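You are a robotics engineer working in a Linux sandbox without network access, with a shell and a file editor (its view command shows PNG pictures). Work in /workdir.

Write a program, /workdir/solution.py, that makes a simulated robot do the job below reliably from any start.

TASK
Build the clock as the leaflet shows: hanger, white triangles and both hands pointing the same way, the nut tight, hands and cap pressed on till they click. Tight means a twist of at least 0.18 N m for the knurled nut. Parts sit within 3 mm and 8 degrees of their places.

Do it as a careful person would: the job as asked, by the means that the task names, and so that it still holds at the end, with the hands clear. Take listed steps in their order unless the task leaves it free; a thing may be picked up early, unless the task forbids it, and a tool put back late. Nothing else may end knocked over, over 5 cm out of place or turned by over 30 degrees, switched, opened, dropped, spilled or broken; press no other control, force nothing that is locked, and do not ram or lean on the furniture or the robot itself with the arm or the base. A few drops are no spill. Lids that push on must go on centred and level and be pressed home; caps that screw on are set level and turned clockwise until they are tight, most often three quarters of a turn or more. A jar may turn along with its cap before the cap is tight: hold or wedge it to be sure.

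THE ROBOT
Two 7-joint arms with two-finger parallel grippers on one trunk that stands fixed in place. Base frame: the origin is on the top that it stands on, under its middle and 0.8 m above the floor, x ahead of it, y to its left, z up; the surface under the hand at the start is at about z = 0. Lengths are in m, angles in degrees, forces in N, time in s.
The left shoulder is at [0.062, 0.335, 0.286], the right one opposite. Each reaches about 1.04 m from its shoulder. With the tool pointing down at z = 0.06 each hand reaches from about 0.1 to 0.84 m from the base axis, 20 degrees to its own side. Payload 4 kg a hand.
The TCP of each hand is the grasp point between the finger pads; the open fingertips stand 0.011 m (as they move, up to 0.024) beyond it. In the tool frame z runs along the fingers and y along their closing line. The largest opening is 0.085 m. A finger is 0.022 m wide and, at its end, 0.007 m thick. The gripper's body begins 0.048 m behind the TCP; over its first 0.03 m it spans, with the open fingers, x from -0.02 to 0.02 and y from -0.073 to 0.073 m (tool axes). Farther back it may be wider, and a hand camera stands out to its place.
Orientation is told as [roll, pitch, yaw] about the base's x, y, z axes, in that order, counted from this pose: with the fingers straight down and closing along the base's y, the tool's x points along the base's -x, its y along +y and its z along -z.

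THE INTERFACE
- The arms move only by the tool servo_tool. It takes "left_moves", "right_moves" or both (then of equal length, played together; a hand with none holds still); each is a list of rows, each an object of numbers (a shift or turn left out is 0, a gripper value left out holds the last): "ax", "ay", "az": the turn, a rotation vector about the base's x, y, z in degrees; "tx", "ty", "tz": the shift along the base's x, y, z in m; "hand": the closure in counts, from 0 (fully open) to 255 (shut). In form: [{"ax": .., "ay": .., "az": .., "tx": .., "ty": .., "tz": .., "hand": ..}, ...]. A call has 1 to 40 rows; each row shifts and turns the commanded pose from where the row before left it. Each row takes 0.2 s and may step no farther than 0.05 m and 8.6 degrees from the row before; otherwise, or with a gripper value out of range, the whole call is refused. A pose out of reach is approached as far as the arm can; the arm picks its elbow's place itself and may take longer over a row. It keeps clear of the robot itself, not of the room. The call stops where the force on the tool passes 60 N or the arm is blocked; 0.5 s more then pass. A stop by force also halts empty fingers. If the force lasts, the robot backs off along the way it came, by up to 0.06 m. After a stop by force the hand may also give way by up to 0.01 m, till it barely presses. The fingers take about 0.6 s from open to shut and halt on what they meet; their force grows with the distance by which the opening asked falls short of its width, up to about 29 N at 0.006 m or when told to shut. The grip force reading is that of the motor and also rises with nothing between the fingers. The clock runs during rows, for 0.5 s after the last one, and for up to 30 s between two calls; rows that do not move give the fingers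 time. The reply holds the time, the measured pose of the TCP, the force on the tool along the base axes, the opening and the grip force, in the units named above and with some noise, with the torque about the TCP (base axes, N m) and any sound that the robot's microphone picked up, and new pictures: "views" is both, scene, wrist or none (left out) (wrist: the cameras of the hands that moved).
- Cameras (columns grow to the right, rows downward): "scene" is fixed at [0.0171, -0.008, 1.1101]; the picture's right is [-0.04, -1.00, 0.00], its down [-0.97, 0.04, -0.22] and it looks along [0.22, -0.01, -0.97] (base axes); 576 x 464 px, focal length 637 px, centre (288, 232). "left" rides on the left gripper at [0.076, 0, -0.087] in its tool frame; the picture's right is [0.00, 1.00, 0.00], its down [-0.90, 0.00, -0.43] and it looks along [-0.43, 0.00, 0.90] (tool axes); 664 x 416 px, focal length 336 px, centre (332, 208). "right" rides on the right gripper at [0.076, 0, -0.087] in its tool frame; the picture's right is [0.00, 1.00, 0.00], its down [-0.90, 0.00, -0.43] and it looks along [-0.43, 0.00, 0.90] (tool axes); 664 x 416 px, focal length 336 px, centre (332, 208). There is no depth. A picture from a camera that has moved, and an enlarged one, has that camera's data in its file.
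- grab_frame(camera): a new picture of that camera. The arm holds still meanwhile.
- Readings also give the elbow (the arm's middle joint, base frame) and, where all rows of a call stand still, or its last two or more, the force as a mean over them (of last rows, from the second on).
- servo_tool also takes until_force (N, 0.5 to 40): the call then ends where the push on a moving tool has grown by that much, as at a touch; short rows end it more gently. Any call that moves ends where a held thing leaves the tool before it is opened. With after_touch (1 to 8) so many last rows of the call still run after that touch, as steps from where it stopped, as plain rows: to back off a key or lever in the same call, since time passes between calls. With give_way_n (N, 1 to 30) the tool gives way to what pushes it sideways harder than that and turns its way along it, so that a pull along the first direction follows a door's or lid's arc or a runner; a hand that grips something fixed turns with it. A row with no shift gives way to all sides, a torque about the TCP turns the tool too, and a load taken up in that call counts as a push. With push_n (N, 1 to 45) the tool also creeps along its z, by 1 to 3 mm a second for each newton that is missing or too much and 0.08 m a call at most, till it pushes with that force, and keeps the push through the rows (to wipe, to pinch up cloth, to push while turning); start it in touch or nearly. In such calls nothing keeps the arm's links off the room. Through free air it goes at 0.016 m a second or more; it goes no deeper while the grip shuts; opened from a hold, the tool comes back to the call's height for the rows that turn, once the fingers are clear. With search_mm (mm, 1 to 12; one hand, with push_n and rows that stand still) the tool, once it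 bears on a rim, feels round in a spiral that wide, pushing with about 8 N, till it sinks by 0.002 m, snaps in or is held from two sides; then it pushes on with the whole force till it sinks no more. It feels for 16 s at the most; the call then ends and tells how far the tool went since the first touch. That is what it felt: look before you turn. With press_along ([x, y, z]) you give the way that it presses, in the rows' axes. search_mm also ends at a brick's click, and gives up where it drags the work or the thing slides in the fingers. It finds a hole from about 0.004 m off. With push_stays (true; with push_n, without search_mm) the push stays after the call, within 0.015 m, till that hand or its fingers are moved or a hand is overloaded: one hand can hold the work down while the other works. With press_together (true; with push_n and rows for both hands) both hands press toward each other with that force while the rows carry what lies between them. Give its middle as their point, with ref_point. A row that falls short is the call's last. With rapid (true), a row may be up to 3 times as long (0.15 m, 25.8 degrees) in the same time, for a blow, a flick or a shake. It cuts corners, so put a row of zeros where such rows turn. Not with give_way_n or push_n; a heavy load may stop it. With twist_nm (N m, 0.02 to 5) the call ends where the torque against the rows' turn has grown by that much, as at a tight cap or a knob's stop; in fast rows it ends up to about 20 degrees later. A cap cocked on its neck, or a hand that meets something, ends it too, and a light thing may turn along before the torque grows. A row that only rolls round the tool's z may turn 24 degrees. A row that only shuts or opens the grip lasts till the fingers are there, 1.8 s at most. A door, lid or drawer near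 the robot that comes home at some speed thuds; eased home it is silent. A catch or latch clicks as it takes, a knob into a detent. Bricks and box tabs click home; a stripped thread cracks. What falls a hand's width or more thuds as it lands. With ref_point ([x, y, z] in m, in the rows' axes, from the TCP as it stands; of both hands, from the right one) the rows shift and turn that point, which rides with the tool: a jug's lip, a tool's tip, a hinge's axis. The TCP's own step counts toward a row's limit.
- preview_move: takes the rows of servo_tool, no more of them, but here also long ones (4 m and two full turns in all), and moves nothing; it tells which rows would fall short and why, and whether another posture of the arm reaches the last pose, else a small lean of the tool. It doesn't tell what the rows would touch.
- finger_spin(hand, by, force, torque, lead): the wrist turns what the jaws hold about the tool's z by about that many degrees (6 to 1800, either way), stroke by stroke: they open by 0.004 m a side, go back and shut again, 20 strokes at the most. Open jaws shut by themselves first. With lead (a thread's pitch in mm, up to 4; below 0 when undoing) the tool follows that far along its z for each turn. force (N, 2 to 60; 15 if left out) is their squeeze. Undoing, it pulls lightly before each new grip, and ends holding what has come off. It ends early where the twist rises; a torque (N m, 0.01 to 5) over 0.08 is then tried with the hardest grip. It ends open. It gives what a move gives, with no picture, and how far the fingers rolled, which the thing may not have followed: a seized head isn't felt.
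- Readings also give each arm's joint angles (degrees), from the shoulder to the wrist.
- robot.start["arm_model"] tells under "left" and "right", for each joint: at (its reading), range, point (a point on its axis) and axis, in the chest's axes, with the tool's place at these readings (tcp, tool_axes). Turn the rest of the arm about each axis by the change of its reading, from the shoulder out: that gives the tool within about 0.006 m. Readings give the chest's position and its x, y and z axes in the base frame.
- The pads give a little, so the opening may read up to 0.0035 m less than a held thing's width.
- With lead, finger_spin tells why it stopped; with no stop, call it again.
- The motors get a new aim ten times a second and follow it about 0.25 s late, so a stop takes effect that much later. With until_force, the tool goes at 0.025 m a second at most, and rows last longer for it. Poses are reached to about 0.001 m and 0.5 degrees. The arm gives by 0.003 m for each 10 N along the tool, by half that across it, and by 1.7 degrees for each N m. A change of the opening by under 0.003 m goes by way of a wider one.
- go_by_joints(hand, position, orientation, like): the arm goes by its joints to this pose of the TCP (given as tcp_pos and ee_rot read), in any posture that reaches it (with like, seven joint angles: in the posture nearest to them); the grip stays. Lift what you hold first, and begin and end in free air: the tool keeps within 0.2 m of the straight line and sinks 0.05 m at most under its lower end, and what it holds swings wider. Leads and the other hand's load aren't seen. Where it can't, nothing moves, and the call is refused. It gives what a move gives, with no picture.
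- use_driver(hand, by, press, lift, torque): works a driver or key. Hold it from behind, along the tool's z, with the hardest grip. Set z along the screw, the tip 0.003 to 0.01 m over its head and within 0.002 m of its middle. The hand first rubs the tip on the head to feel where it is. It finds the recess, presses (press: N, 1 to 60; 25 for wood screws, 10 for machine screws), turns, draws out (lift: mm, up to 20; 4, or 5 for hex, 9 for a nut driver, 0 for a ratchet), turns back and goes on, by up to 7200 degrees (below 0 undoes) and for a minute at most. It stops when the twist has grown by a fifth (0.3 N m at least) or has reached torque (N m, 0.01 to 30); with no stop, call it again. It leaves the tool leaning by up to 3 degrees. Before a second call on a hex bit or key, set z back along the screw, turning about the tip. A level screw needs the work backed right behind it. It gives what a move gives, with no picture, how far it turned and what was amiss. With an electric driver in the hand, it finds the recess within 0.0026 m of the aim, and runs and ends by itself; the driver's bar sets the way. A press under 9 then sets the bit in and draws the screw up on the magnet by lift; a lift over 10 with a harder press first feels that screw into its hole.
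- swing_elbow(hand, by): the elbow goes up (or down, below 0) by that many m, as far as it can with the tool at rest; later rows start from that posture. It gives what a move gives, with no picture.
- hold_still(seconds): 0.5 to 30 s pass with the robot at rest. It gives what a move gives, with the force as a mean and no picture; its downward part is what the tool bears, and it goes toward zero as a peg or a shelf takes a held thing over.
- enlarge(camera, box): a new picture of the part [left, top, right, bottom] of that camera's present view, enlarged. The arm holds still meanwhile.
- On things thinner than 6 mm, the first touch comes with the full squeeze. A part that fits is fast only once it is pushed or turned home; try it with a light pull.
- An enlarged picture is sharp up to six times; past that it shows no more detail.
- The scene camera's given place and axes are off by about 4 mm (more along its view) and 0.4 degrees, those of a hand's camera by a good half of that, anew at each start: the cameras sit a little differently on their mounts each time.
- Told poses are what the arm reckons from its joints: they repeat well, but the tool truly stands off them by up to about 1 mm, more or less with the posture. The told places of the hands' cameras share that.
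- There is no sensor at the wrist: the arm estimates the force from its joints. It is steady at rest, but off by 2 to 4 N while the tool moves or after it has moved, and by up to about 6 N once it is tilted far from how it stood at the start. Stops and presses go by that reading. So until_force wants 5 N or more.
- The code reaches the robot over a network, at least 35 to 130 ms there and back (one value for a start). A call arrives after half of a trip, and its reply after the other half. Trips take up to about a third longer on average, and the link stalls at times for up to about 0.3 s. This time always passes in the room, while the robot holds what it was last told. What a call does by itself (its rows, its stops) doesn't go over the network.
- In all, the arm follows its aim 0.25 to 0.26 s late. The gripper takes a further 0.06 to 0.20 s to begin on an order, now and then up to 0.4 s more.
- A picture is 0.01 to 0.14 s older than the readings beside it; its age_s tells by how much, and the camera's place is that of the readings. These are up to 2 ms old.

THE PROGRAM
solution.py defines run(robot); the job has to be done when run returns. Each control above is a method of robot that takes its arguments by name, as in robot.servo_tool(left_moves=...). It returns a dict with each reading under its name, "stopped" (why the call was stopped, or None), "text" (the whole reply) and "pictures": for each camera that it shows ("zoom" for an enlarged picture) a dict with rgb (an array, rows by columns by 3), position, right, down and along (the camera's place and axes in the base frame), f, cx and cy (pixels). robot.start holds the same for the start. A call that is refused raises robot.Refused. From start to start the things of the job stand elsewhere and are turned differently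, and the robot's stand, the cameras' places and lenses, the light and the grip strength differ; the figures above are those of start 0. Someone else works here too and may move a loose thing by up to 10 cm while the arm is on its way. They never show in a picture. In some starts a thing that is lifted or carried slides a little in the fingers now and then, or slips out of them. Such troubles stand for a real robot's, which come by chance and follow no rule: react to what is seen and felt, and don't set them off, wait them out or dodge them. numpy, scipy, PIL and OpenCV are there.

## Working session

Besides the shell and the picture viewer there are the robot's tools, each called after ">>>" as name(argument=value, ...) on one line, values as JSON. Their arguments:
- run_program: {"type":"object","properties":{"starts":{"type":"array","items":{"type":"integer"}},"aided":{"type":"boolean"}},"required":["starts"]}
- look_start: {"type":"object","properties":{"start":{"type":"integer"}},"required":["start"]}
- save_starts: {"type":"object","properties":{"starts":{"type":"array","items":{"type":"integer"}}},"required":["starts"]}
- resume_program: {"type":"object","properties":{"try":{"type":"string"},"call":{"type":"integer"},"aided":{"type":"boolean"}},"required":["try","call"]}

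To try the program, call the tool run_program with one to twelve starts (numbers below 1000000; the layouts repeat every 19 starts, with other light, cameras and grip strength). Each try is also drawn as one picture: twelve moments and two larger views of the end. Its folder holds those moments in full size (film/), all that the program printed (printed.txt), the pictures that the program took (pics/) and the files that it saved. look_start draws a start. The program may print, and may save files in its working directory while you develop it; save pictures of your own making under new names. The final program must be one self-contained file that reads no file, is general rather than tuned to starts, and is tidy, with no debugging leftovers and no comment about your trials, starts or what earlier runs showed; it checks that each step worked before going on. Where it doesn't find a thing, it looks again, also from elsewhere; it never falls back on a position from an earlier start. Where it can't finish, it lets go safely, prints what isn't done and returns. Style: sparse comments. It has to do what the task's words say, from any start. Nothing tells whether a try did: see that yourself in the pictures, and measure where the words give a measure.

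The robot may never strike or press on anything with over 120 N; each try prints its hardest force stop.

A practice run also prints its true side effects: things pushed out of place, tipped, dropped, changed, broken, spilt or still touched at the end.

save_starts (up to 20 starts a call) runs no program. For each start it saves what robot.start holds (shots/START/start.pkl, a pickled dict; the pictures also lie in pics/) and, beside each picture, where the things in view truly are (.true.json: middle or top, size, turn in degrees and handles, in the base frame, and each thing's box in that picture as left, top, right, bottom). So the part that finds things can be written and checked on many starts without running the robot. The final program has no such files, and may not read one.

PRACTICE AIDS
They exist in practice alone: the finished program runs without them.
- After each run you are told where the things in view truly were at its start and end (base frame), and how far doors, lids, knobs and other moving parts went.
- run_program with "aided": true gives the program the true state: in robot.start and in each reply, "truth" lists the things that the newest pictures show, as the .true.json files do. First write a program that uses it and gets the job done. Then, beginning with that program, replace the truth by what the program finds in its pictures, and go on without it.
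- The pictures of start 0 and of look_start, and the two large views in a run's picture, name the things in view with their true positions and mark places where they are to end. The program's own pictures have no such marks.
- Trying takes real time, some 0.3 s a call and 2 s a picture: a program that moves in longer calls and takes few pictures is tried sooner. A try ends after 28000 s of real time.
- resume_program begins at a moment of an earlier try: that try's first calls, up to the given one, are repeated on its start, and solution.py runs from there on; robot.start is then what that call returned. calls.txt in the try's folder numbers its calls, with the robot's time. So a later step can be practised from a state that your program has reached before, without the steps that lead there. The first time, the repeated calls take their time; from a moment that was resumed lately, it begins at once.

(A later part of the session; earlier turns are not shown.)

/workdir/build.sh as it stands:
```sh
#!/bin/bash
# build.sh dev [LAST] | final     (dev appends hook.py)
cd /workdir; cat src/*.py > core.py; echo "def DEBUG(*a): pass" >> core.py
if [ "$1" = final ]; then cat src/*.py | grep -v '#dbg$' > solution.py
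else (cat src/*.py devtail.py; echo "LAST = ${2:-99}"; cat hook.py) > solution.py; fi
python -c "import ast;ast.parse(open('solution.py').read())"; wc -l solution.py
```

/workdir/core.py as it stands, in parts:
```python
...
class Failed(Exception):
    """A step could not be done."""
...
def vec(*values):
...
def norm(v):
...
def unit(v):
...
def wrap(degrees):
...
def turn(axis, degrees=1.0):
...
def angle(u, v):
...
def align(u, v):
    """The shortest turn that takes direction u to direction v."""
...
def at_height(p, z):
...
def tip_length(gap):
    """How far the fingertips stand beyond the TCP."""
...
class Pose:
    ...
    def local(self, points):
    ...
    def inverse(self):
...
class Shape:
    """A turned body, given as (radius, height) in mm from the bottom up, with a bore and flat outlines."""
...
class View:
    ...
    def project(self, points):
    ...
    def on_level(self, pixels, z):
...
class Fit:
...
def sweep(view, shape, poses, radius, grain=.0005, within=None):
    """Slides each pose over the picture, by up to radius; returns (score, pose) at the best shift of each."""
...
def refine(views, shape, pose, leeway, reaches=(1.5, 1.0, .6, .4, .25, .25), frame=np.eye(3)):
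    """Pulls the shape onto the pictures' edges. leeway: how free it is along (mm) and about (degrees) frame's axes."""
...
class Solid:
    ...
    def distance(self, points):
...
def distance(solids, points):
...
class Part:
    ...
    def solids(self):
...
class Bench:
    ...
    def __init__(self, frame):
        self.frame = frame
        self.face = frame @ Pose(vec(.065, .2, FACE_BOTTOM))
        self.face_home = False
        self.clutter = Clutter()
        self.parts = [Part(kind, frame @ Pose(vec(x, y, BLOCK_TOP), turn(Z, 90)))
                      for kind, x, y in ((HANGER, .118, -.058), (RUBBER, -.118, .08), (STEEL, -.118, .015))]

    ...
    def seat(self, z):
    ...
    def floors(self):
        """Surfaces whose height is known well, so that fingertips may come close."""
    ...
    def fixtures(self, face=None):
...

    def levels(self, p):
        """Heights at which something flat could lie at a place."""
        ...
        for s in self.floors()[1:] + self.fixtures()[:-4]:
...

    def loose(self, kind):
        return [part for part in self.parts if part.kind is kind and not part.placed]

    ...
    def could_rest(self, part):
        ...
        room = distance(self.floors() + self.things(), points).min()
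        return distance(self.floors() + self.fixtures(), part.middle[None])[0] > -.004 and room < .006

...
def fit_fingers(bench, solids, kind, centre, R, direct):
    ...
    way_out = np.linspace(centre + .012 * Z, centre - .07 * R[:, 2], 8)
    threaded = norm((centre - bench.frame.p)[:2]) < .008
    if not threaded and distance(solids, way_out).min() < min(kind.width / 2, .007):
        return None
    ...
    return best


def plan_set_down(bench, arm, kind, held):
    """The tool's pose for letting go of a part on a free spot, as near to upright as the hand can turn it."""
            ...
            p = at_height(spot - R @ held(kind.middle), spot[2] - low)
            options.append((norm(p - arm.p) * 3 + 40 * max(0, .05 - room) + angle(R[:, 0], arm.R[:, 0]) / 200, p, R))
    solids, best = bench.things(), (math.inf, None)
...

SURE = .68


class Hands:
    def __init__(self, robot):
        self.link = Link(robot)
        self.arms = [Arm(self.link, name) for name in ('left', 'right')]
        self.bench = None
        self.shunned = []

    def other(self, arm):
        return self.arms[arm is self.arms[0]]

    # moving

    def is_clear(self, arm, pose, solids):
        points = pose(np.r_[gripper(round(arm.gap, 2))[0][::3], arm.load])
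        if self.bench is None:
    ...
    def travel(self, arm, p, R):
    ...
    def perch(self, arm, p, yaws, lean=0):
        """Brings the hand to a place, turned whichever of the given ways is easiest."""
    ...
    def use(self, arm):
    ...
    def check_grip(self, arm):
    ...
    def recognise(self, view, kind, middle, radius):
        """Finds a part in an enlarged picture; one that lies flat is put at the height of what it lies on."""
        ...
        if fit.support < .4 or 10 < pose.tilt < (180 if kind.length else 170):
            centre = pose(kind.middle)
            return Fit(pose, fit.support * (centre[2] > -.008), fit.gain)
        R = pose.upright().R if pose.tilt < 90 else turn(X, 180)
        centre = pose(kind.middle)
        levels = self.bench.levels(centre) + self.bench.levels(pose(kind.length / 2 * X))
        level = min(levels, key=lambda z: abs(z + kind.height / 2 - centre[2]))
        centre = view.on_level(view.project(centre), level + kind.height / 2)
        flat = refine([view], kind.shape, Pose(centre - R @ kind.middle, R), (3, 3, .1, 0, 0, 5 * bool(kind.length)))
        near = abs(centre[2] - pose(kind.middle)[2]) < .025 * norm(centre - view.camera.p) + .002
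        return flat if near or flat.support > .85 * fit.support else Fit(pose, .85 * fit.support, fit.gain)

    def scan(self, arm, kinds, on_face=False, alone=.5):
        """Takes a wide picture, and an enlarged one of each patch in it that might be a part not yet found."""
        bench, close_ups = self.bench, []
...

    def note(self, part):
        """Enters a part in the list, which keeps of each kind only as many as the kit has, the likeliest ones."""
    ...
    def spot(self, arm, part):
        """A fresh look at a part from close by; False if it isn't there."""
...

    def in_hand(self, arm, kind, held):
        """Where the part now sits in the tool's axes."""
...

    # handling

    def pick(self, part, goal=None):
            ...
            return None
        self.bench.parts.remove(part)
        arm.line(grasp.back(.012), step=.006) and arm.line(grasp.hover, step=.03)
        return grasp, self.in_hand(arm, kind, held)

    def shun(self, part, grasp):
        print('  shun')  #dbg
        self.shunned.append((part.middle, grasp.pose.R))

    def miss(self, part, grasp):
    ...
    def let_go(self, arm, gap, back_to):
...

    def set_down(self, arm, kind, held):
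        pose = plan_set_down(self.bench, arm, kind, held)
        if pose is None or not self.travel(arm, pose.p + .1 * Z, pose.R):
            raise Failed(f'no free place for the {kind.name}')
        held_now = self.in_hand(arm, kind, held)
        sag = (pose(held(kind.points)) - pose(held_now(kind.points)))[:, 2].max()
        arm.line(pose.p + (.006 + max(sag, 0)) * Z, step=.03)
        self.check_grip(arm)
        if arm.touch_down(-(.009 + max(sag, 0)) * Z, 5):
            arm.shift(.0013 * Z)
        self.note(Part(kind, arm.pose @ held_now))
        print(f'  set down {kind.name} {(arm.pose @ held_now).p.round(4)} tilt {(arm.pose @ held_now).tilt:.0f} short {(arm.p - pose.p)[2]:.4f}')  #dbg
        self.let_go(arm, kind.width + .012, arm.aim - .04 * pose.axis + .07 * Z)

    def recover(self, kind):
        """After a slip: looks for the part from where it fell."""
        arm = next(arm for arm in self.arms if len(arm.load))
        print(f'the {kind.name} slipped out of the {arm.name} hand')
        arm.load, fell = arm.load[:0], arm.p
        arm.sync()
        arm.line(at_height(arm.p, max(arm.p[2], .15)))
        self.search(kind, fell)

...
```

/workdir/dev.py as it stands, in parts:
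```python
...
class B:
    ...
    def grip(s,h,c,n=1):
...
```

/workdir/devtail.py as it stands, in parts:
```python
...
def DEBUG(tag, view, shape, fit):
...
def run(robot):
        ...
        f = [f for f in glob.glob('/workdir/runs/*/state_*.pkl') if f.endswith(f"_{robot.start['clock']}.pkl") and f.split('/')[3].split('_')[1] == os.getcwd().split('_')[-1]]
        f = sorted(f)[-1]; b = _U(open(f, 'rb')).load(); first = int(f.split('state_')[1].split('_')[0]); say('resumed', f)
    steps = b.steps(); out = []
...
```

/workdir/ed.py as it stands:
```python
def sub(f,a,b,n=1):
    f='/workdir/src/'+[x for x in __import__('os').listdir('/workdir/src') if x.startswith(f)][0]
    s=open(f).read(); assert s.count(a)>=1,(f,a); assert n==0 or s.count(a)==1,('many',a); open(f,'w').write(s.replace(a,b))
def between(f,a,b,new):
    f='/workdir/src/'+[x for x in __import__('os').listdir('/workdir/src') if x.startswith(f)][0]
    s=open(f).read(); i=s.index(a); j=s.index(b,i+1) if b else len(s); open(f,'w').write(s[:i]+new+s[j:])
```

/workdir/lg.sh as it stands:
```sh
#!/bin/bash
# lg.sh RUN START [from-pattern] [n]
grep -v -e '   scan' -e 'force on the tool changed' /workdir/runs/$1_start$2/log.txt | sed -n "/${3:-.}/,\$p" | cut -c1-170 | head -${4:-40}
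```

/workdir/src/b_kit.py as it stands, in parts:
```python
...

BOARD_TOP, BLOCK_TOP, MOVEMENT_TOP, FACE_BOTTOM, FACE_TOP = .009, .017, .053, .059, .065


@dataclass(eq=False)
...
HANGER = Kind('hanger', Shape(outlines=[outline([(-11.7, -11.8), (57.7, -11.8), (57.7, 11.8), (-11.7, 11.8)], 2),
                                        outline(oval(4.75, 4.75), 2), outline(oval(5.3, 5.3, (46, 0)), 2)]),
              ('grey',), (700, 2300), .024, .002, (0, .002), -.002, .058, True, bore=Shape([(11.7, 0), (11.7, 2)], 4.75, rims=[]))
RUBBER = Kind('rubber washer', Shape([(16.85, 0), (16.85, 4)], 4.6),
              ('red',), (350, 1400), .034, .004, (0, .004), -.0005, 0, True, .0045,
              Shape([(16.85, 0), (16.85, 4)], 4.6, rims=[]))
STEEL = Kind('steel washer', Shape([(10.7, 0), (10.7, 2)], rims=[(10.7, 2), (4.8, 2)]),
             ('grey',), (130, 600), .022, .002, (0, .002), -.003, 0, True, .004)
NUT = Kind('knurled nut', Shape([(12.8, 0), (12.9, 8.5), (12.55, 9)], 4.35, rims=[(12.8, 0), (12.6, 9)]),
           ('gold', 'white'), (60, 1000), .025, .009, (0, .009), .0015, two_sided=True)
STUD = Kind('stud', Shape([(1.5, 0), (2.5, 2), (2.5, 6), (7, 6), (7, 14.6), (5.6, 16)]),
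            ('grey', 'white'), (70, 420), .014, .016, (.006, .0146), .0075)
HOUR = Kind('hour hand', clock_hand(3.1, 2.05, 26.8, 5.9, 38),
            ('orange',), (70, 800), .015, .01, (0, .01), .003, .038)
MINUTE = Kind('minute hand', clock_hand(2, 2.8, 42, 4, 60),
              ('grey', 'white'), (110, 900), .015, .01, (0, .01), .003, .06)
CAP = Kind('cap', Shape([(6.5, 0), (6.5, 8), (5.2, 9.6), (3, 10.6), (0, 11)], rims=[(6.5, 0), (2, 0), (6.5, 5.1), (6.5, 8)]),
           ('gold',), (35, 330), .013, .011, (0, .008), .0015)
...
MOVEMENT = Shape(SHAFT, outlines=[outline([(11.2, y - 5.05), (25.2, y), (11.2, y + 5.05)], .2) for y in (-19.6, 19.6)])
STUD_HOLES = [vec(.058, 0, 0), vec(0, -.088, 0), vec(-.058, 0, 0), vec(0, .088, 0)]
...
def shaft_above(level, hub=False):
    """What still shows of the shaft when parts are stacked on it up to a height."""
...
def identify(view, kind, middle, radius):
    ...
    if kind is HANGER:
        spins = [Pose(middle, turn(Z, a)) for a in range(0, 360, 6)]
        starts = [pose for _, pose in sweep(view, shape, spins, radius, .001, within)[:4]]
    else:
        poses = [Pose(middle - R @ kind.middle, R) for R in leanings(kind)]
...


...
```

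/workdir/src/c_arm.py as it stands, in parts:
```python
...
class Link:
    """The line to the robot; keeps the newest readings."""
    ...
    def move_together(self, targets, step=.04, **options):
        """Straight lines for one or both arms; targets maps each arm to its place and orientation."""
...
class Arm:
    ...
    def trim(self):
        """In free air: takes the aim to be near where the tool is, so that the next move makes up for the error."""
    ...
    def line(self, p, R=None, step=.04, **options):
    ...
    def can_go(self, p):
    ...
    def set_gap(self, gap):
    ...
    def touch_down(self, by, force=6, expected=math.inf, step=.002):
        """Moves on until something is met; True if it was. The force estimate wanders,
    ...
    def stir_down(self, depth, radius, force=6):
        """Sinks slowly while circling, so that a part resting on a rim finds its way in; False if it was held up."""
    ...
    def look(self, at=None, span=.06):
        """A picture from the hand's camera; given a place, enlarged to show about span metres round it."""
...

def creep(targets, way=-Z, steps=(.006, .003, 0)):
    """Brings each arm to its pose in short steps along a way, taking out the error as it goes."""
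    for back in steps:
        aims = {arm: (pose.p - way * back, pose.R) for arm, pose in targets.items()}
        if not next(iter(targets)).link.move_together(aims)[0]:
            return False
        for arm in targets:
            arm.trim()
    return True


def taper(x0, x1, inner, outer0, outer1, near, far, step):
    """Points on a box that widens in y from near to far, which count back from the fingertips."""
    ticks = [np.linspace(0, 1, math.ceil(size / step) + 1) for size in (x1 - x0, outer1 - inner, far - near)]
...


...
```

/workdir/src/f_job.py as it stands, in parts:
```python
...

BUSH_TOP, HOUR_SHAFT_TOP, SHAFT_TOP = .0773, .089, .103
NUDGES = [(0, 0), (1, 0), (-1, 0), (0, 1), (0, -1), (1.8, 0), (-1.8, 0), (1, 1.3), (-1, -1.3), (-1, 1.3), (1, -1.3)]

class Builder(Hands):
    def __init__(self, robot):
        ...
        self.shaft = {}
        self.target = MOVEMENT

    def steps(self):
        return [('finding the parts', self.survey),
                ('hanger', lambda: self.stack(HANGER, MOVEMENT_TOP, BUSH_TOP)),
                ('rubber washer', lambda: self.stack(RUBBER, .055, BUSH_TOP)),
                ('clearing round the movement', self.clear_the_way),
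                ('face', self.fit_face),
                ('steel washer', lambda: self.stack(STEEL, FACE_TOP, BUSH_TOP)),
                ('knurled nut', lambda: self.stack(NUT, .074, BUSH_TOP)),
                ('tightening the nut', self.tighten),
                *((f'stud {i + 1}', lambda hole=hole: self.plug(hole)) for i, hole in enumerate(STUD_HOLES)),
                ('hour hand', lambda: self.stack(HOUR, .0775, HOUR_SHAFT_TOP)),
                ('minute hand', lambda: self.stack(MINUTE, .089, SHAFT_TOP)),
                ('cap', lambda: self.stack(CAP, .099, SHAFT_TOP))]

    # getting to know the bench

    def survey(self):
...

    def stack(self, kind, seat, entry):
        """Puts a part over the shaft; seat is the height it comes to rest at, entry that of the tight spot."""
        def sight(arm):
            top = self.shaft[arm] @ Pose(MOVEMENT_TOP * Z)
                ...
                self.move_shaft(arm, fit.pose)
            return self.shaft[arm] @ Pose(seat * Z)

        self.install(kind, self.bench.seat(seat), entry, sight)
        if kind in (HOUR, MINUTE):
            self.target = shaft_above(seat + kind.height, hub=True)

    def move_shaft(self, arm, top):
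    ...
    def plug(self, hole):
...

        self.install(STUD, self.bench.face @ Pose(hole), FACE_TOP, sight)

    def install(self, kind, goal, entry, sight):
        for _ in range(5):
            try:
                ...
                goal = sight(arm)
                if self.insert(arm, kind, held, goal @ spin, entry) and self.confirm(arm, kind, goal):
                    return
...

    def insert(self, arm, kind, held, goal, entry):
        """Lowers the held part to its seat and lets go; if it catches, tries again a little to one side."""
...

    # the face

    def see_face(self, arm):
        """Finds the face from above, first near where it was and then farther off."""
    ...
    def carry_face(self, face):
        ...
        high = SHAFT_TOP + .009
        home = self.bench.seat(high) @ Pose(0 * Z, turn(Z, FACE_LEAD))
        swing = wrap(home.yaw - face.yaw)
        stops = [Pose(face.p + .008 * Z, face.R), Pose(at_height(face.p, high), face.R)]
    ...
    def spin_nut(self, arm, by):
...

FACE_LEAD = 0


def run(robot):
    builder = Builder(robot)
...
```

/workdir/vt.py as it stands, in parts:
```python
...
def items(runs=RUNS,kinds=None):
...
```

```bash
cd /workdir; python - <<'E'
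from ed import *
sub('b_kit',"Shape([(12.8, 0), (12.9, 8.5), (12.55, 9)], 4.35, rims=[(12.8, 0), (12.6, 9)])","Shape([(12.55, 0), (12.7, 9)], 4.45)")
sub('b_kit',"""        spins = [Pose(middle, turn(Z, a)) for a in range(0, 360, 6)]
        starts = [pose for _, pose in sweep(view, shape, spins, radius, .001, within)[:4]]
""","""        flat = [Pose(middle, turn(Z, a)) for a in range(0, 360, 6)]
        sloping = [Pose(middle, turn(Z, a) @ turn(Y, b)) for a in range(0, 360, 10) for b in (-25, 25)]
        starts = [pose for poses in (flat, sloping) for _, pose in sweep(view, shape, poses, radius, .001, within)[:3]]
""")
# creep
between('c_arm','def creep','def taper','''def creep(targets, way=-Z, steps=(.006, .003, 0)):
    """Brings each arm to its pose in short steps along a way, taking out the error as it goes; False if held up."""
    for back in steps:
        aims = {arm: (pose.p - way * back, pose.R) for arm, pose in targets.items()}
        if not next(iter(targets)).link.move_together(aims)[0] or any((arm.aim - arm.p) @ way > .0022 for arm in targets):
            print('   creep held', back, [(arm.aim - arm.p) * 1e3 for arm in targets], [arm.force for arm in targets])  #dbg
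            return False
        for arm in targets:
            arm.trim()
    return True


''')
# levels
between('d_bench','    def levels','    def loose','''    def levels(self):
        """Heights at which something flat could lie, each with the solid that it would lie on."""
        stacked = [s for part in self.parts if part.placed for s in part.solids()]
        return [(s.pose.p[2] + s.half[2], s) for s in self.floors() + self.fixtures()[:-4] + stacked]

    def bears(self, solid, kind, pose):
        """Whether a part could lie flat on the solid at this pose, clear of all that stands higher."""
        feet = pose(np.array([kind.middle, kind.middle + kind.length / 2 * X]))
        higher = [s for s in self.floors() + self.fixtures() if s.pose.p[2] + s.half[2] > feet[0, 2] and s.half[0] > .005]
        return (solid.distance(feet - kind.middle).min() < .003
                and distance(higher, pose(kind.points) * (1, 1, 0) + feet[0, 2] * Z).min() > -.003)

''')
sub('d_bench',"part.middle[None])[0] > -.004 and room","part.middle[None])[0] > -.0045 and room")
sub('d_bench',"        self.face_home = False\n","")
between('e_hands',"        centre = pose(kind.middle)\n        levels =","    def scan",'''        centre = pose(kind.middle)
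        rests = [(solid, Pose(view.on_level(view.project(centre), z + kind.height / 2) - R @ kind.middle, R))
                 for z, solid in self.bench.levels()]
        rests = [rest for solid, rest in rests if self.bench.bears(solid, kind, rest)]
        if rests:
            rest = min(rests, key=lambda rest: abs(rest(kind.middle)[2] - centre[2]))
            flat = refine([view], kind.shape, rest, (3, 3, .1, 0, 0, 5 * bool(kind.length)))
            near = abs(rest(kind.middle)[2] - centre[2]) < .025 * norm(centre - view.camera.p) + .002
            if near or flat.support > .85 * fit.support:
                return flat
        return Fit(pose, .85 * fit.support, fit.gain)

''')
between('e_hands',"    def in_hand","    # handling",'''    def in_hand(self, arm, kind, held, lifted=True):
        """Where the part now sits in the tool's axes."""
        self.check_grip(arm)
        view = arm.look(arm.pose(held(kind.middle + kind.length / 3 * X)), .04 + .7 * kind.length)
        hand, pivot = arm.pose, Pose(held(kind.middle))
        swings = [turn(Y, a) @ turn(held.axis, b) for a in (0, -10, 10, -22, 22, -36, 36)
                  for b in ((0, -4, 4, -9, 9) if kind.length else (0,))]
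        poses = [hand @ Pose(pivot.p, R) @ pivot.inverse() @ held for R in swings]
        starts = sweep(view, kind.shape, poses[:1], .006) + sweep(view, kind.shape, poses[1:], .008)[:2]
        spin = 8 * bool(kind.length)
        steady = refine([view], kind.shape, starts[0][1], (4, .5, 1, 0, 0, spin), frame=hand.R)
        free = max((refine([view], kind.shape, pose, (4, .5, 3, .5, 10, spin), frame=hand.R) for _, pose in starts),
                   key=lambda fit: fit.gain)
        turned = angle(free.pose.axis, steady.pose.axis) > 3 and free.support > steady.support + .04
        fit = free if turned else steady
        a, b, was = hand.inverse() @ steady.pose, hand.inverse() @ free.pose, held  #dbg
        if fit.support > .45:
            pose = along_sight(view, hand, fit.pose, kind.middle, hand(pivot.p), lifted)
            if kind.bore:
                start = sweep(view, kind.bore, [pose], .002, .0002)[0][1]
                hole = refine([view], kind.bore, start, (1, 1, .1, 0, 0, 0), (.5, .4, .3), hand.R)
                pose = hole.pose if hole.support > .5 else pose
            held = hand.inverse() @ pose
        print(f'   hand {kind.name} was {(was.p*1e3).round(1)} now {(held.p*1e3).round(1)} steady z{a.p[2]*1e3:.1f} s{steady.support:.2f} free z{b.p[2]*1e3:.1f} s{free.support:.2f} turn {angle(a.axis, b.axis):.1f}{"!" * turned} gap {arm.gap}')  #dbg
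        DEBUG('hand', view, kind.shape, Fit(hand @ held, fit.support))  #dbg
        arm.load = held(kind.points)
        return held

''')
sub('e_hands','''SURE = .68

''','''SURE = .68


def along_sight(view, hand, pose, middle, before, may_slide):
    """One camera hardly tells how far off a held part is. It is taken to lie as deep in the fingers as before,
    unless the picture shows it shifted the way it would slide, or at a quite different size."""
    seen = pose(middle)
    ray = unit(seen - view.camera.p)
    down = unit(hand.R @ (-hand.R[2] * (1, 0, 1)))
    across = down - ray * (down @ ray)
    shift = (seen - before) @ unit(across)
    if may_slide and shift > .0008 and norm(across) > .3:
        before = before + down * shift / norm(across)
    change = (before - seen) @ hand.axis
    return Pose(pose.p + ray * change / (ray @ hand.axis), pose.R) if abs(change) < .005 else pose

''')
sub('e_hands','''        self.bench.parts.remove(part)
        arm.line(grasp.back(.012), step=.006) and arm.line(grasp.hover, step=.03)
        return grasp, self.in_hand(arm, kind, held)
''','''        self.bench.parts.remove(part)
        held = self.in_hand(arm, kind, held, lifted=False)
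        if self.bench.on_shaft(part.middle):
            arm.shift((SHAFT_TOP + .01 - part.pose.p[2]) * Z, step=.004)
        else:
            arm.line(grasp.back(.012), step=.006) and arm.line(grasp.hover, step=.03)
        return grasp, self.in_hand(arm, kind, held)
''')
sub('d_bench','''    def loose(self''','''    def on_shaft(self, p):
        return norm((p - self.frame.p)[:2]) < .006

    def loose(self''')
sub('d_bench','''    threaded = norm((centre - bench.frame.p)[:2]) < .008
    if not threaded and''','''    if not bench.on_shaft(centre) and''')
sub('d_bench','''        return norm((p - self.frame.p)[:2]) < .006''','''        return norm((p - self.frame.p)[:2]) < .008''')
sub('b_kit','''= .009, .017, .053, .059, .065
''','''= .009, .017, .053, .059, .065
BUSH_TOP, HOUR_SHAFT_TOP, SHAFT_TOP = .0773, .089, .103
''')
sub('f_job','''BUSH_TOP, HOUR_SHAFT_TOP, SHAFT_TOP = .0773, .089, .103
''','')
between('e_hands',"    def set_down","    def recover",'''    def set_down(self, arm, kind, held):
        tried = []
        while len(tried) < 5 and (pose := plan_set_down(self.bench, arm, kind, held, tried)):
            tried.append(pose.p)
            if not (self.travel(arm, pose.p + .1 * Z, pose.R) and arm.can_go(pose.p)):
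                continue
            before, held = held, self.in_hand(arm, kind, held)
            if angle(before.axis, held.axis) > 5 and len(tried) < 3:
                continue
            sag = max(0, pose(before(kind.points))[:, 2].min() - pose(held(kind.points))[:, 2].min())
            arm.line(pose.p + (.006 + sag) * Z, step=.03)
            self.check_grip(arm)
            if arm.touch_down(-(.008 + sag) * Z, 5):
                arm.shift(.0013 * Z)
            self.note(Part(kind, arm.pose @ held))
            print(f'  set down {kind.name} {(arm.pose @ held).p.round(4)} tilt {(arm.pose @ held).tilt:.0f} short {(arm.p - pose.p)[2]:.4f}')  #dbg
            self.let_go(arm, kind.width + .012, arm.aim - .04 * pose.axis + .07 * Z)
            return
        raise Failed(f'no free place for the {kind.name}')

''')
sub('d_bench','def plan_set_down(bench, arm, kind, held):','def plan_set_down(bench, arm, kind, held, tried):')
sub('d_bench','''            options.append((norm(p - arm.p) * 3 + 40 * max(0, .05 - room) + angle(R[:, 0], arm.R[:, 0]) / 200, p, R))''',
'''            cost = norm(p - arm.p) * 3 + 40 * max(0, .05 - room) + angle(R[:, 0], arm.R[:, 0]) / 200
            options.append((cost + sum(norm(p - q) < .04 for q in tried), p, R))''')

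between('f_job',"    def steps","    # getting to know",'''    def steps(self):
        return [('finding the parts', self.survey),
                ('hanger', lambda: self.stack(HANGER)),
                ('rubber washer', lambda: self.stack(RUBBER)),
                ('clearing round the movement', self.clear_the_way),
                ('face', self.fit_face),
                ('steel washer', lambda: self.stack(STEEL)),
                ('knurled nut', lambda: self.stack(NUT)),
                ('tightening the nut', self.tighten),
                *((f'stud {i + 1}', lambda hole=hole: self.plug(hole)) for i, hole in enumerate(STUD_HOLES)),
                ('hour hand', lambda: self.stack(HOUR)),
                ('minute hand', lambda: self.stack(MINUTE)),
                ('cap', lambda: self.stack(CAP)),
                ('last check', self.inspect)]

''')
sub('f_job','''NUDGES =''','''SEATS = {HANGER: MOVEMENT_TOP, RUBBER: .055, STEEL: FACE_TOP, NUT: .074, HOUR: .0772, MINUTE: .088, CAP: .099}
TIGHT_SPOTS = {STUD: FACE_TOP, HOUR: HOUR_SHAFT_TOP, MINUTE: SHAFT_TOP, CAP: SHAFT_TOP}
FLAT, CLICKING = (HANGER, RUBBER, STEEL), (HOUR, MINUTE, CAP)
NUDGES =''')
sub('f_job','''        self.target = MOVEMENT

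''','''        self.target = MOVEMENT
        self.clicked = set()

''')
sub('f_job','''    def stack(self, kind, seat, entry):
        """Puts a part over the shaft; seat is the height it comes to rest at, entry that of the tight spot."""
''','''    def stack(self, kind):
        """Puts a part over the shaft."""
''')
sub('f_job','''            return self.shaft[arm] @ Pose(seat * Z)

        self.install(kind, self.bench.seat(seat), entry, sight)
        if kind in (HOUR, MINUTE):
            self.target = shaft_above(seat + kind.height, hub=True)
''','''            return self.shaft[arm] @ Pose(SEATS[kind] * Z)

        self.install(kind, self.bench.seat(SEATS[kind]), sight)
        if kind in (HOUR, MINUTE):
            self.target = shaft_above(SEATS[kind] + kind.height, hub=True)
''')
sub('f_job',"self.bench.face @ Pose(hole), FACE_TOP, sight)","self.bench.face @ Pose(hole), sight)")
sub('f_job',"def install(self, kind, goal, entry, sight):\n        for _ in range(5):","def install(self, kind, goal, sight):\n        for _ in range(7):")
sub('f_job',"goal @ spin, entry) and","goal @ spin) and")
between('f_job',"    def insert","    # the face",'''    def insert(self, arm, kind, held, goal):
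        """Lowers the held part and lets go; if it catches, tries again a little to one side.
        False if it had to be set down instead."""
        entry = TIGHT_SPOTS.get(kind, BUSH_TOP)
        clear = (FACE_TOP if kind is STUD else SHAFT_TOP) + .008
        for tries, nudge in enumerate(NUDGES):
            held = self.in_hand(arm, kind, held)
            place = goal @ held.inverse()
            tips = held.local(tip_length(kind.width) * Z)
            if angle(-place.axis, Z) > 16 or not kind.tips - .004 < tips[2] < kind.grip[1] + .001 or abs(tips[0]) > .012:
                break
            p = place.p + place.R @ vec(*nudge, 0) / 1000
            if not tries:
                arm.line(at_height(p, arm.aim[2]), place.R)
                arm.trim()
                if clear > entry + .009:
                    creep({arm: Pose(p + (clear - goal.p[2]) * Z, place.R)}, steps=[0])
            self.check_grip(arm)
            heard, lowest = len(self.link.sounds), p[2] + max(0, -tips[2]) * (kind in (HANGER, STEEL))
            if creep({arm: Pose(p + (entry + .0015 - goal.p[2]) * Z, place.R)}):
                off = arm.p - p  #dbg
                arm.stir_down(.005, .0008)
                print(f'   stir from {(off[:2] * 1e3).round(2)} to {(arm.p - p + goal.p - entry * Z)[2] * 1e3:.1f} F {arm.force} gap {arm.gap}')  #dbg
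                if kind is not STUD:
                    way = arm.aim[2] - lowest
                    arm.touch_down(-(way + .002) * Z, expected=way - .0015)
            short = arm.p[2] - lowest
            print(f'   insert {nudge} short {short * 1e3:.1f} rise {(lowest - p[2]) * 1e3:.1f} off {((arm.p - p)[:2] * 1e3).round(2)} F {arm.force} gap {arm.gap} {self.link.sounds[heard:]}')  #dbg
            down = short < (.004 if kind is STUD else .0025)
            if kind in CLICKING and (down or self.click_since(heard)):
                self.press_on(arm, kind, p[2], heard)
            elif down and kind is NUT and angle(-place.axis, Z) < 3:
                self.spin_nut(arm, 360)
            hung = kind in FLAT and short + goal.p[2] < BUSH_TOP + .005 and tries >= (kind is not RUBBER) * 2
            if down or hung or kind in self.clicked or arm.gap < arm.least_gap:
                self.let_go(arm, kind.width + .009, at_height(arm.aim, .15))
                return True
            arm.line(at_height(arm.aim, p[2] + entry + .009 - goal.p[2]))
        if kind in FLAT and (arm.pose @ held).p[2] < SHAFT_TOP - .003:
            self.let_go(arm, kind.width + .009, at_height(arm.aim, .15))
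            return True
        arm.line(at_height(arm.aim, place.p[2] + SHAFT_TOP + .014 - goal.p[2]))
        self.set_down(arm, kind, held)
        return False

    def click_since(self, count):
        return any('snap' in sound or 'click' in sound for sound in self.link.sounds[count:])

    def press_on(self, arm, kind, seat, heard):
        """Presses until the part clicks. The push stays: a clock that is lifted and dropped throws its studs."""
        level = min(arm.p[2], seat)
        arm.trim()
        for depth in (.0015, .003, .0045):
            arm.line(at_height(arm.aim, level - depth), step=.001)
            print(f'   press {depth} at {(arm.p[2] - seat) * 1e3:.1f} F {arm.force} {self.link.sounds[heard:]}')  #dbg
            if self.click_since(heard):
                self.clicked.add(kind)
                return

    def seated(self, arm, kind, goal):
        """Looks whether the part lies level and fully down in its place; if so, gives its pose."""
        view = self.look(arm, goal(kind.middle + kind.length / 3 * X), .05 + .7 * kind.length)
        fits, spin, play = [], 4 * bool(kind.length), .9 if kind.height < .005 else .5
        turns = range(-40, 41, 2) if kind in (HOUR, MINUTE) else range(-2 * spin, 2 * spin + 1, 2)
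        for lift in (0, .004, .008, .012, .02):
            poses = [Pose(goal.p + lift * Z, goal.R @ turn(Z, a)) for a in turns]
            fits.append(refine([view], kind.shape, sweep(view, kind.shape, poses, play / 1000, .0003)[0][1],
                               (play, play, .3, .3, .3, spin), (1, .8, .6, .4, .25, .25)))
        fit = max(fits, key=lambda f: f.support + .08 * (f is fits[0]))
        off, askew = goal.local(fit.pose.p), wrap(fit.pose.yaw - goal.yaw)
        print(f'  seated {kind.name} off {(off * 1e3).round(1)} yaw {askew:.1f} tilt {fit.pose.tilt:.1f}', np.round([f.support for f in fits], 2))  #dbg
        DEBUG('seated', view, kind.shape, fit)  #dbg
        if fit is fits[0] and fit.support > .4 and norm(off) < .003 and (kind is not HANGER or abs(askew) < 6):
            return fit.pose

    def look_down_on(self, arm, kind, goal):
        middle = goal(kind.middle + kind.length / 3 * X)
        arm.line(at_height(middle, max(goal.p[2] + .075, .145)) + .012 * arm.aim_R[:, 0] * (1, 1, 0))
        return self.seated(arm, kind, goal)

    def tamp(self, arm, kind, goal):
        """Works a flat part that hangs on the bush down, with a fingertip on either side of the shaft."""
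        arm.set_gap(.0115)
        R = align(arm.aim_R[:, 2], -Z) @ arm.aim_R
        over = at_height(goal.p, BUSH_TOP + kind.height + .003 + tip_length(.0115))
        way = BUSH_TOP + .003 - goal.p[2]
        if self.travel(arm, at_height(over, .16), R):
            for radius in (.0014, .0007, .002):
                creep({arm: Pose(over, R)}, steps=(.012, .006, .003, 0))
                arm.stir_down(.007, radius)
                arm.touch_down(at_height(arm.aim, over[2] - way - .001) - arm.aim, 8)
                print(f'   tamp {radius} short {(arm.p[2] - over[2] + way) * 1e3:.1f} F {arm.force}')  #dbg
                if arm.p[2] < over[2] - way + .003:
                    break
        arm.line(at_height(arm.aim, .15))
        arm.set_gap(kind.width + .015)

    def take_hold(self, arm, kind, goal):
        """Grips a part that sits on the shaft, without lifting it."""
        arm.set_gap(kind.width + .009)
        R = align(arm.aim_R[:, 2], -Z) @ arm.aim_R
        p = goal.p + (kind.tips + .001 + tip_length(kind.width)) * Z
        if not (self.travel(arm, at_height(p, .16), R) and creep({arm: Pose(p, R)}, steps=(.014, .005, 0))):
            raise Failed(f'the {kind.name} is out of reach on the shaft')
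        arm.set_gap(kind.width - kind.squeeze)

    def point_hand(self, arm, kind, pose, yaw):
        """Turns a clock hand on its shaft until it points the given way."""
        for _ in range(5):
            error = wrap(yaw - pose.yaw)
            if abs(error) < 3:
                break
            self.take_hold(arm, kind, pose)
            arm.trim()
            arm.shift(-.001 * Z)
            arm.line(arm.aim, turn(Z, error) @ arm.aim_R)
            self.let_go(arm, kind.width + .009, at_height(arm.aim, .15))
            turned = Pose(pose.p, turn(Z, yaw))
            pose = self.look_down_on(arm, kind, turned) or turned
        return pose

    def confirm(self, arm, kind, goal):
        pose = self.look_down_on(arm, kind, goal)
        if not pose and kind in FLAT:
            self.tamp(arm, kind, goal)
            pose = self.look_down_on(arm, kind, goal)
        if kind in self.clicked:
            pose = pose or goal
        if pose:
            if kind in (HOUR, MINUTE):
                pose = self.point_hand(arm, kind, pose, goal.yaw)
            self.note(Part(kind, pose, placed=True))
            return True
        view = self.look(arm, goal(kind.middle) + .008 * Z, .07 + kind.length)
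        fit = self.recognise(view, kind, goal(kind.middle) + .008 * Z, .025)
        if fit.support > .5:
            self.note(Part(kind, fit.pose, fit.support))
        return False

    def inspect(self):
        """Puts back any stud that has jumped out of its hole, and sees that the hands point the right way."""
        bench = self.bench
        for _ in range(4):
            arm = self.use(min(self.arms, key=lambda arm: arm.parked))
            arm.set_gap(.085)
            self.see_face(arm)
            empty = STUD_HOLES
            for yaw in (180, 0):
                if empty and self.perch(arm, at_height(bench.frame.p, .19), bench.frame.yaw + yaw + vec(35, -35)):
                    empty = [hole for hole in empty if not self.seated(arm, STUD, bench.face @ Pose(hole))]
            for kind in (HOUR, MINUTE):
                part = next(part for part in bench.parts if part.kind is kind)
                goal = Pose(self.shaft[arm].p + SEATS[kind] * Z, part.pose.R)
                aside = 60 * (kind is MINUTE and any(hole is STUD_HOLES[0] for hole in empty))
                part.pose = self.point_hand(arm, kind, self.seated(arm, kind, goal) or goal, bench.frame.yaw + aside)
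            if not empty:
                return
            for hole in empty:
                bench.parts = [part for part in bench.parts if norm(part.pose.p - bench.face(hole)) > .01]
            for hole in empty:
                self.plug(hole)
        raise Failed('a stud will not stay in its hole')

''')
sub('f_job',"        home = self.bench.seat(high) @ Pose(0 * Z, turn(Z, FACE_LEAD))\n","        home = self.bench.seat(high)\n")
sub('f_job',"FACE_LEAD = 0\n\n\n","")
E
sed -n '/def tighten/,$p' src/f_job.py | head -5; cat > hook.py <<'E'
_call = Link.call; _tr = [False]
def show(t, keys):
    return ' | '.join(f"{x['name'].split()[-1][:4]} {' '.join(str(round(v*1e3)) for v in x['centre'])} t{x.get('tilt')}" for x in t if any(k in x['name'] for k in keys))
def call(self, name, **a):
    if _tr[0] and name == 'servo_tool': a['views'] = 'both'
    r = _call(self, name, **a)
    if _tr[0] and name == 'servo_tool':
        n = 'left' if 'left_moves' in a else 'right'
        rows = a[n + '_moves']
        print('   T', len(rows), 'dz', round(1e3 * sum(x.get('tz', 0) for x in rows), 1), np.array(r[n + '_tcp_pos']), r[n + '_ft_force'], re.findall(r'heard: ([^;\n]*)', r['text']), show(r['truth'], ('cap',)))
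    return r
Link.call = call
_ins = Builder.insert
def insert(self, arm, kind, *a):
    _tr[0] = kind is CAP
    try: return _ins(self, arm, kind, *a)
    finally: _tr[0] = False
Builder.insert = insert
E
sed -i "s/say('resumed', f)/say('resumed', f); b.__dict__.setdefault('clicked', {HOUR} if first > 12 else set())/" devtail.py; ./build.sh dev 99
```

```text
    def tighten(self):
        nut = next(part for part in self.bench.parts if part.kind is NUT)
        holder, lean = next((arm, lean) for lean in (33, 28, 23) for arm in sorted(self.arms, key=lambda a: not a.parked)
                            if all(arm.postures(pose.p, pose.R) and arm.postures(pose.p, pose.R)[0][0] < 1.2
                                   for pose in [self.brace_pose(arm, lean, 0)]))
2028 solution.py
```

>>> resume_program(try="024_start10", call=492, aided=true)

```text
start 10: the program ran to its end; ended at 1024 s after 74 calls; force stops 0; side effects: none; picture: runs/029_start10/film.png
truly, at the start (base frame, m): clock hanger middle [0.453, 0.005, 0.018], turned 0.0 degrees; rubber washer middle [0.217, 0.12, 0.019], turned -90.0 degrees; poured clock face middle [0.4, 0.24, 0.062], turned -90.0 degrees; steel washer middle [0.217, 0.055, 0.018], turned -90.0 degrees; hour stud middle [0.262, -0.184, 0.008], turned -5.0 degrees; hour stud middle [0.417, -0.11, 0.017], turned -33.0 degrees; hour stud middle [0.3, -0.066, 0.017], turned 49.0 degrees; hour stud middle [0.185, -0.129, 0.017], turned 63.0 degrees; knurled nut middle [0.112, -0.009, 0.005], turned 59.0 degrees; hour hand middle [0.213, 0.181, 0.014], turned -18.0 degrees; minute hand middle [0.061, 0.132, 0.005], turned 141.0 degrees; centre cap middle [0.474, 0.099, 0.015], turned -52.0 degrees; clock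 leaflet middle [0.595, 0.1, 0.133], turned -90.0 degrees; clock movement middle [0.335, 0.04, 0.07], turned -90.0 degrees; clock kit board middle [0.335, 0.09, 0.03], turned -90.0 degrees; cup of magenta paint middle [0.416, -0.222, 0.024], turned -90.0 degrees
truly, at the end (base frame, m): clock hanger middle [0.357, 0.041, 0.054], turned -90.0 degrees; poured clock face middle [0.334, 0.042, 0.062], turned -89.0 degrees; hour stud middle [0.332, 0.13, 0.067], turned 10.0 degrees; hour stud middle [0.392, 0.043, 0.067], turned -19.0 degrees; hour stud middle [0.336, -0.046, 0.067], turned 89.0 degrees; hour stud middle [0.276, 0.041, 0.067], turned 92.0 degrees; knurled nut middle [0.334, 0.041, 0.071], turned 69.0 degrees; hour hand middle [0.349, 0.041, 0.082], turned -90.0 degrees; minute hand middle [0.36, 0.041, 0.093], turned -90.0 degrees; centre cap middle [0.334, 0.041, 0.103], turned -67.0 degrees; wet coaster middle [0.295, 0.555, 0.063], turned 110.0 degrees; kitchen scale tare button middle [0.204, -0.575, 0.019], slid to -0.0 (shut 0.0, open 0.002); yoghurt pot middle [0.295, 0.555, 0.03], turned 30.0 degrees; kitchen scale middle [0.29, -0.52, 0.009], turned -90.0 degrees; cup of black paint middle [0.235, -0.345, 0.043], turned -90.0 degrees; cup of purple paint middle [0.345, -0.33, 0.024], turned -159.0 degrees
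truly, parts that move: blower switch slides from 0 (shut) to 9 (open) mm: 0 at the start, 0 to 0 on the way, 0 at the end; kitchen scale tare button slides from 0 (shut) to 2 (open) mm: -0 at the start, -0 to -0 on the way, -0 at the end
resumed /workdir/runs/024_start10/state_13_919.0.pkl
all done 1016.9 209
```

```bash
cd /workdir; ./lg.sh 029 10 . 70 | grep -v '  spot\|^  grasp'
```

```text
   gripped gap 0.0148 force 19.0 at [ 0.0003  0.0004 -0.    ]
   hand minute hand was [-0.2 -0.  26.9] now [-1.6 -0.5 26.9] steady z27.3 s0.85 free z28.8 s0.91 turn 0.9 gap 0.0148
   hand minute hand was [-1.6 -0.5 26.9] now [-1.6 -0.5 26.9] steady z27.1 s0.83 free z27.6 s0.84 turn 0.3 gap 0.0148
   shaft [0.07 0.3  0.  ] yaw 0.17 s0.74
   hand minute hand was [-1.6 -0.5 26.9] now [-1.7 -0.5 26.9] steady z27.0 s0.83 free z27.4 s0.84 turn 0.3 gap 0.0148
   stir from [ 0.3  -0.66] to -4.6 F [ 0.  -0.3 -0.1] gap 0.0148
   insert (0, 0) short -0.2 rise 0.0 off [ 0.5  -1.26] F [ 1.2 -0.4  0.1] gap 0.0148 ['snap']
   press 0.0015 at -0.2 F [ 0.4 -1.8  1.9] ['snap']
  seated minute hand off [-0.6  0.2  0.1] yaw 0.2 tilt 0.1 [0.88 0.44 0.36 0.35 0.31]
DONE minute hand 962.9 91 cpu 5
   gripped gap 0.0129 force 18.5 at [-0.0001 -0.0012  0.0007]
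   hand cap was [ 0.3  0.  26.1] now [-0.6 -0.5 26.1] steady z25.4 s0.74 free z25.1 s0.73 turn 0.2 gap 0.0129
   hand cap was [-0.6 -0.5 26.1] now [-0.6 -0.5 26.1] steady z25.6 s0.73 free z25.2 s0.73 turn 0.2 gap 0.0129
   shaft [-0.37 -0.16 -0.  ] yaw 0.17 s0.74
   hand cap was [-0.6 -0.5 26.1] now [-0.6 -0.5 26.1] steady z25.5 s0.80 free z25.2 s0.79 turn 0.2 gap 0.0129
   T 3 dz 0.0 [0.3327 0.0415 0.1442] [0.1, -0.2, -1.0] [] cap 333 42 124 t1
   T 2 dz -7.6 [0.3327 0.042  0.136 ] [0.0, 0.2, -0.9] [] cap 333 42 116 t1
   T 2 dz -2.6 [0.3329 0.0423 0.1336] [1.0, -0.6, -0.3] [] cap 334 43 113 t1
   T 2 dz -3.0 [0.3328 0.0422 0.1305] [1.5, -0.7, -0.7] [] cap 333 43 110 t1
   T 30 dz -5.0 [0.333  0.0416 0.1251] [1.6, -2.3, 1.2] [] cap 334 42 105 t1
   stir from [-0.08  0.12] to -4.0 F [ 1.6 -2.3  1.2] gap 0.0129
   T 2 dz -2.4 [0.3331 0.0414 0.1247] [1.7, -3.8, 4.7] [] cap 334 42 104 t1
   insert (0, 0) short -0.4 rise 0.0 off [ 0.22 -0.68] F [ 1.7 -3.8  4.7] gap 0.0129 []
   T 3 dz -1.0 [0.3333 0.0415 0.1246] [1.6, -4.8, 6.7] [] cap 334 42 104 t1
   press 0.0015 at -0.5 F [ 1.6 -4.8  6.7] []
   T 3 dz -1.5 [0.3336 0.0409 0.1236] [0.1, -4.5, 8.6] ['snap'] cap 334 41 103 t0
   press 0.003 at -1.5 F [ 0.1 -4.5  8.6] ['snap']
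   T 1 dz 0.0 [0.3334 0.0408 0.1236] [0.2, 0.4, -1.0] [] cap 334 41 103 t0
   T 4 dz 12.0 [0.3331 0.0424 0.132 ] [0.5, -1.7, -1.1] [] cap 334 41 103 t0
   T 2 dz 16.3 [0.3329 0.0422 0.1477] [0.0, 0.3, -0.7] [] cap 334 41 103 t0
  seated cap off [-0.4  0.5 -0. ] yaw 0.0 tilt 0.0 [0.94 0.46 0.45 0.21 0.22]
DONE cap 1001.3 183 cpu 6
  face [0.3334 0.0425 0.0585] yaw 1.37 s0.80
  seated stud off [-0.4 -0.6  0. ] yaw -0.0 tilt 0.1 [0.74 0.74 0.54 0.46 0.25]
  seated stud off [-0.2 -0.2  0.1] yaw 0.0 tilt 0.0 [0.84 0.27 0.26 0.18 0.11]
  seated stud off [-0.4 -0.   0. ] yaw -0.0 tilt 0.0 [0.87 0.71 0.24 0.09 0.08]
  seated stud off [0.1 0.4 0.1] yaw 0.0 tilt 0.0 [0.92 0.77 0.24 0.26 0.15]
  seated hour hand off [-0.5  0.5 -0. ] yaw 0.1 tilt 0.0 [0.35 0.28 0.37 0.35 0.25]
  seated minute hand off [-0.4  0.4  0. ] yaw -0.0 tilt 0.1 [0.66 0.64 0.4  0.29 0.24]
DONE last check 1016.9 209 cpu 8
```

```bash
cd /workdir; ls; wc -l src/*; cat build.sh; cat hook.py | head -30
```

```text
__pycache__
build.sh
core.py
dat.py
dev.py
devtail.py
dv.py
ed.py
hook.py
hs.pkl
hs.py
known.pkl
lay.py
lg.sh
mkset.py
mont.py
mounts.pkl
pics
runs
shots
solution.py
src
st.py
start0
t_id.py
tl.py
tr.py
truth.py
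v
vt.py
   86 src/a_base.py
  308 src/b_fit.py
  144 src/b_kit.py
  255 src/c_arm.py
  289 src/d_bench.py
  352 src/e_hands.py
  533 src/f_job.py
 1967 total
#!/bin/bash
# build.sh dev [LAST] | final     (dev appends hook.py)
cd /workdir; cat src/*.py > core.py; echo "def DEBUG(*a): pass" >> core.py
if [ "$1" = final ]; then cat src/*.py | grep -v '#dbg$' > solution.py
else (cat src/*.py devtail.py; echo "LAST = ${2:-99}"; cat hook.py) > solution.py; fi
python -c "import ast;ast.parse(open('solution.py').read())"; wc -l solution.py
_call = Link.call; _tr = [False]
def show(t, keys):
    return ' | '.join(f"{x['name'].split()[-1][:4]} {' '.join(str(round(v*1e3)) for v in x['centre'])} t{x.get('tilt')}" for x in t if any(k in x['name'] for k in keys))
def call(self, name, **a):
    if _tr[0] and name == 'servo_tool': a['views'] = 'both'
    r = _call(self, name, **a)
    if _tr[0] and name == 'servo_tool':
        n = 'left' if 'left_moves' in a else 'right'
        rows = a[n + '_moves']
        print('   T', len(rows), 'dz', round(1e3 * sum(x.get('tz', 0) for x in rows), 1), np.array(r[n + '_tcp_pos']), r[n + '_ft_force'], re.findall(r'heard: ([^;\n]*)', r['text']), show(r['truth'], ('cap',)))
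    return r
Link.call = call
_ins = Builder.insert
def insert(self, arm, kind, *a):
    _tr[0] = kind is CAP
    try: return _ins(self, arm, kind, *a)
    finally: _tr[0] = False
Builder.insert = insert
```

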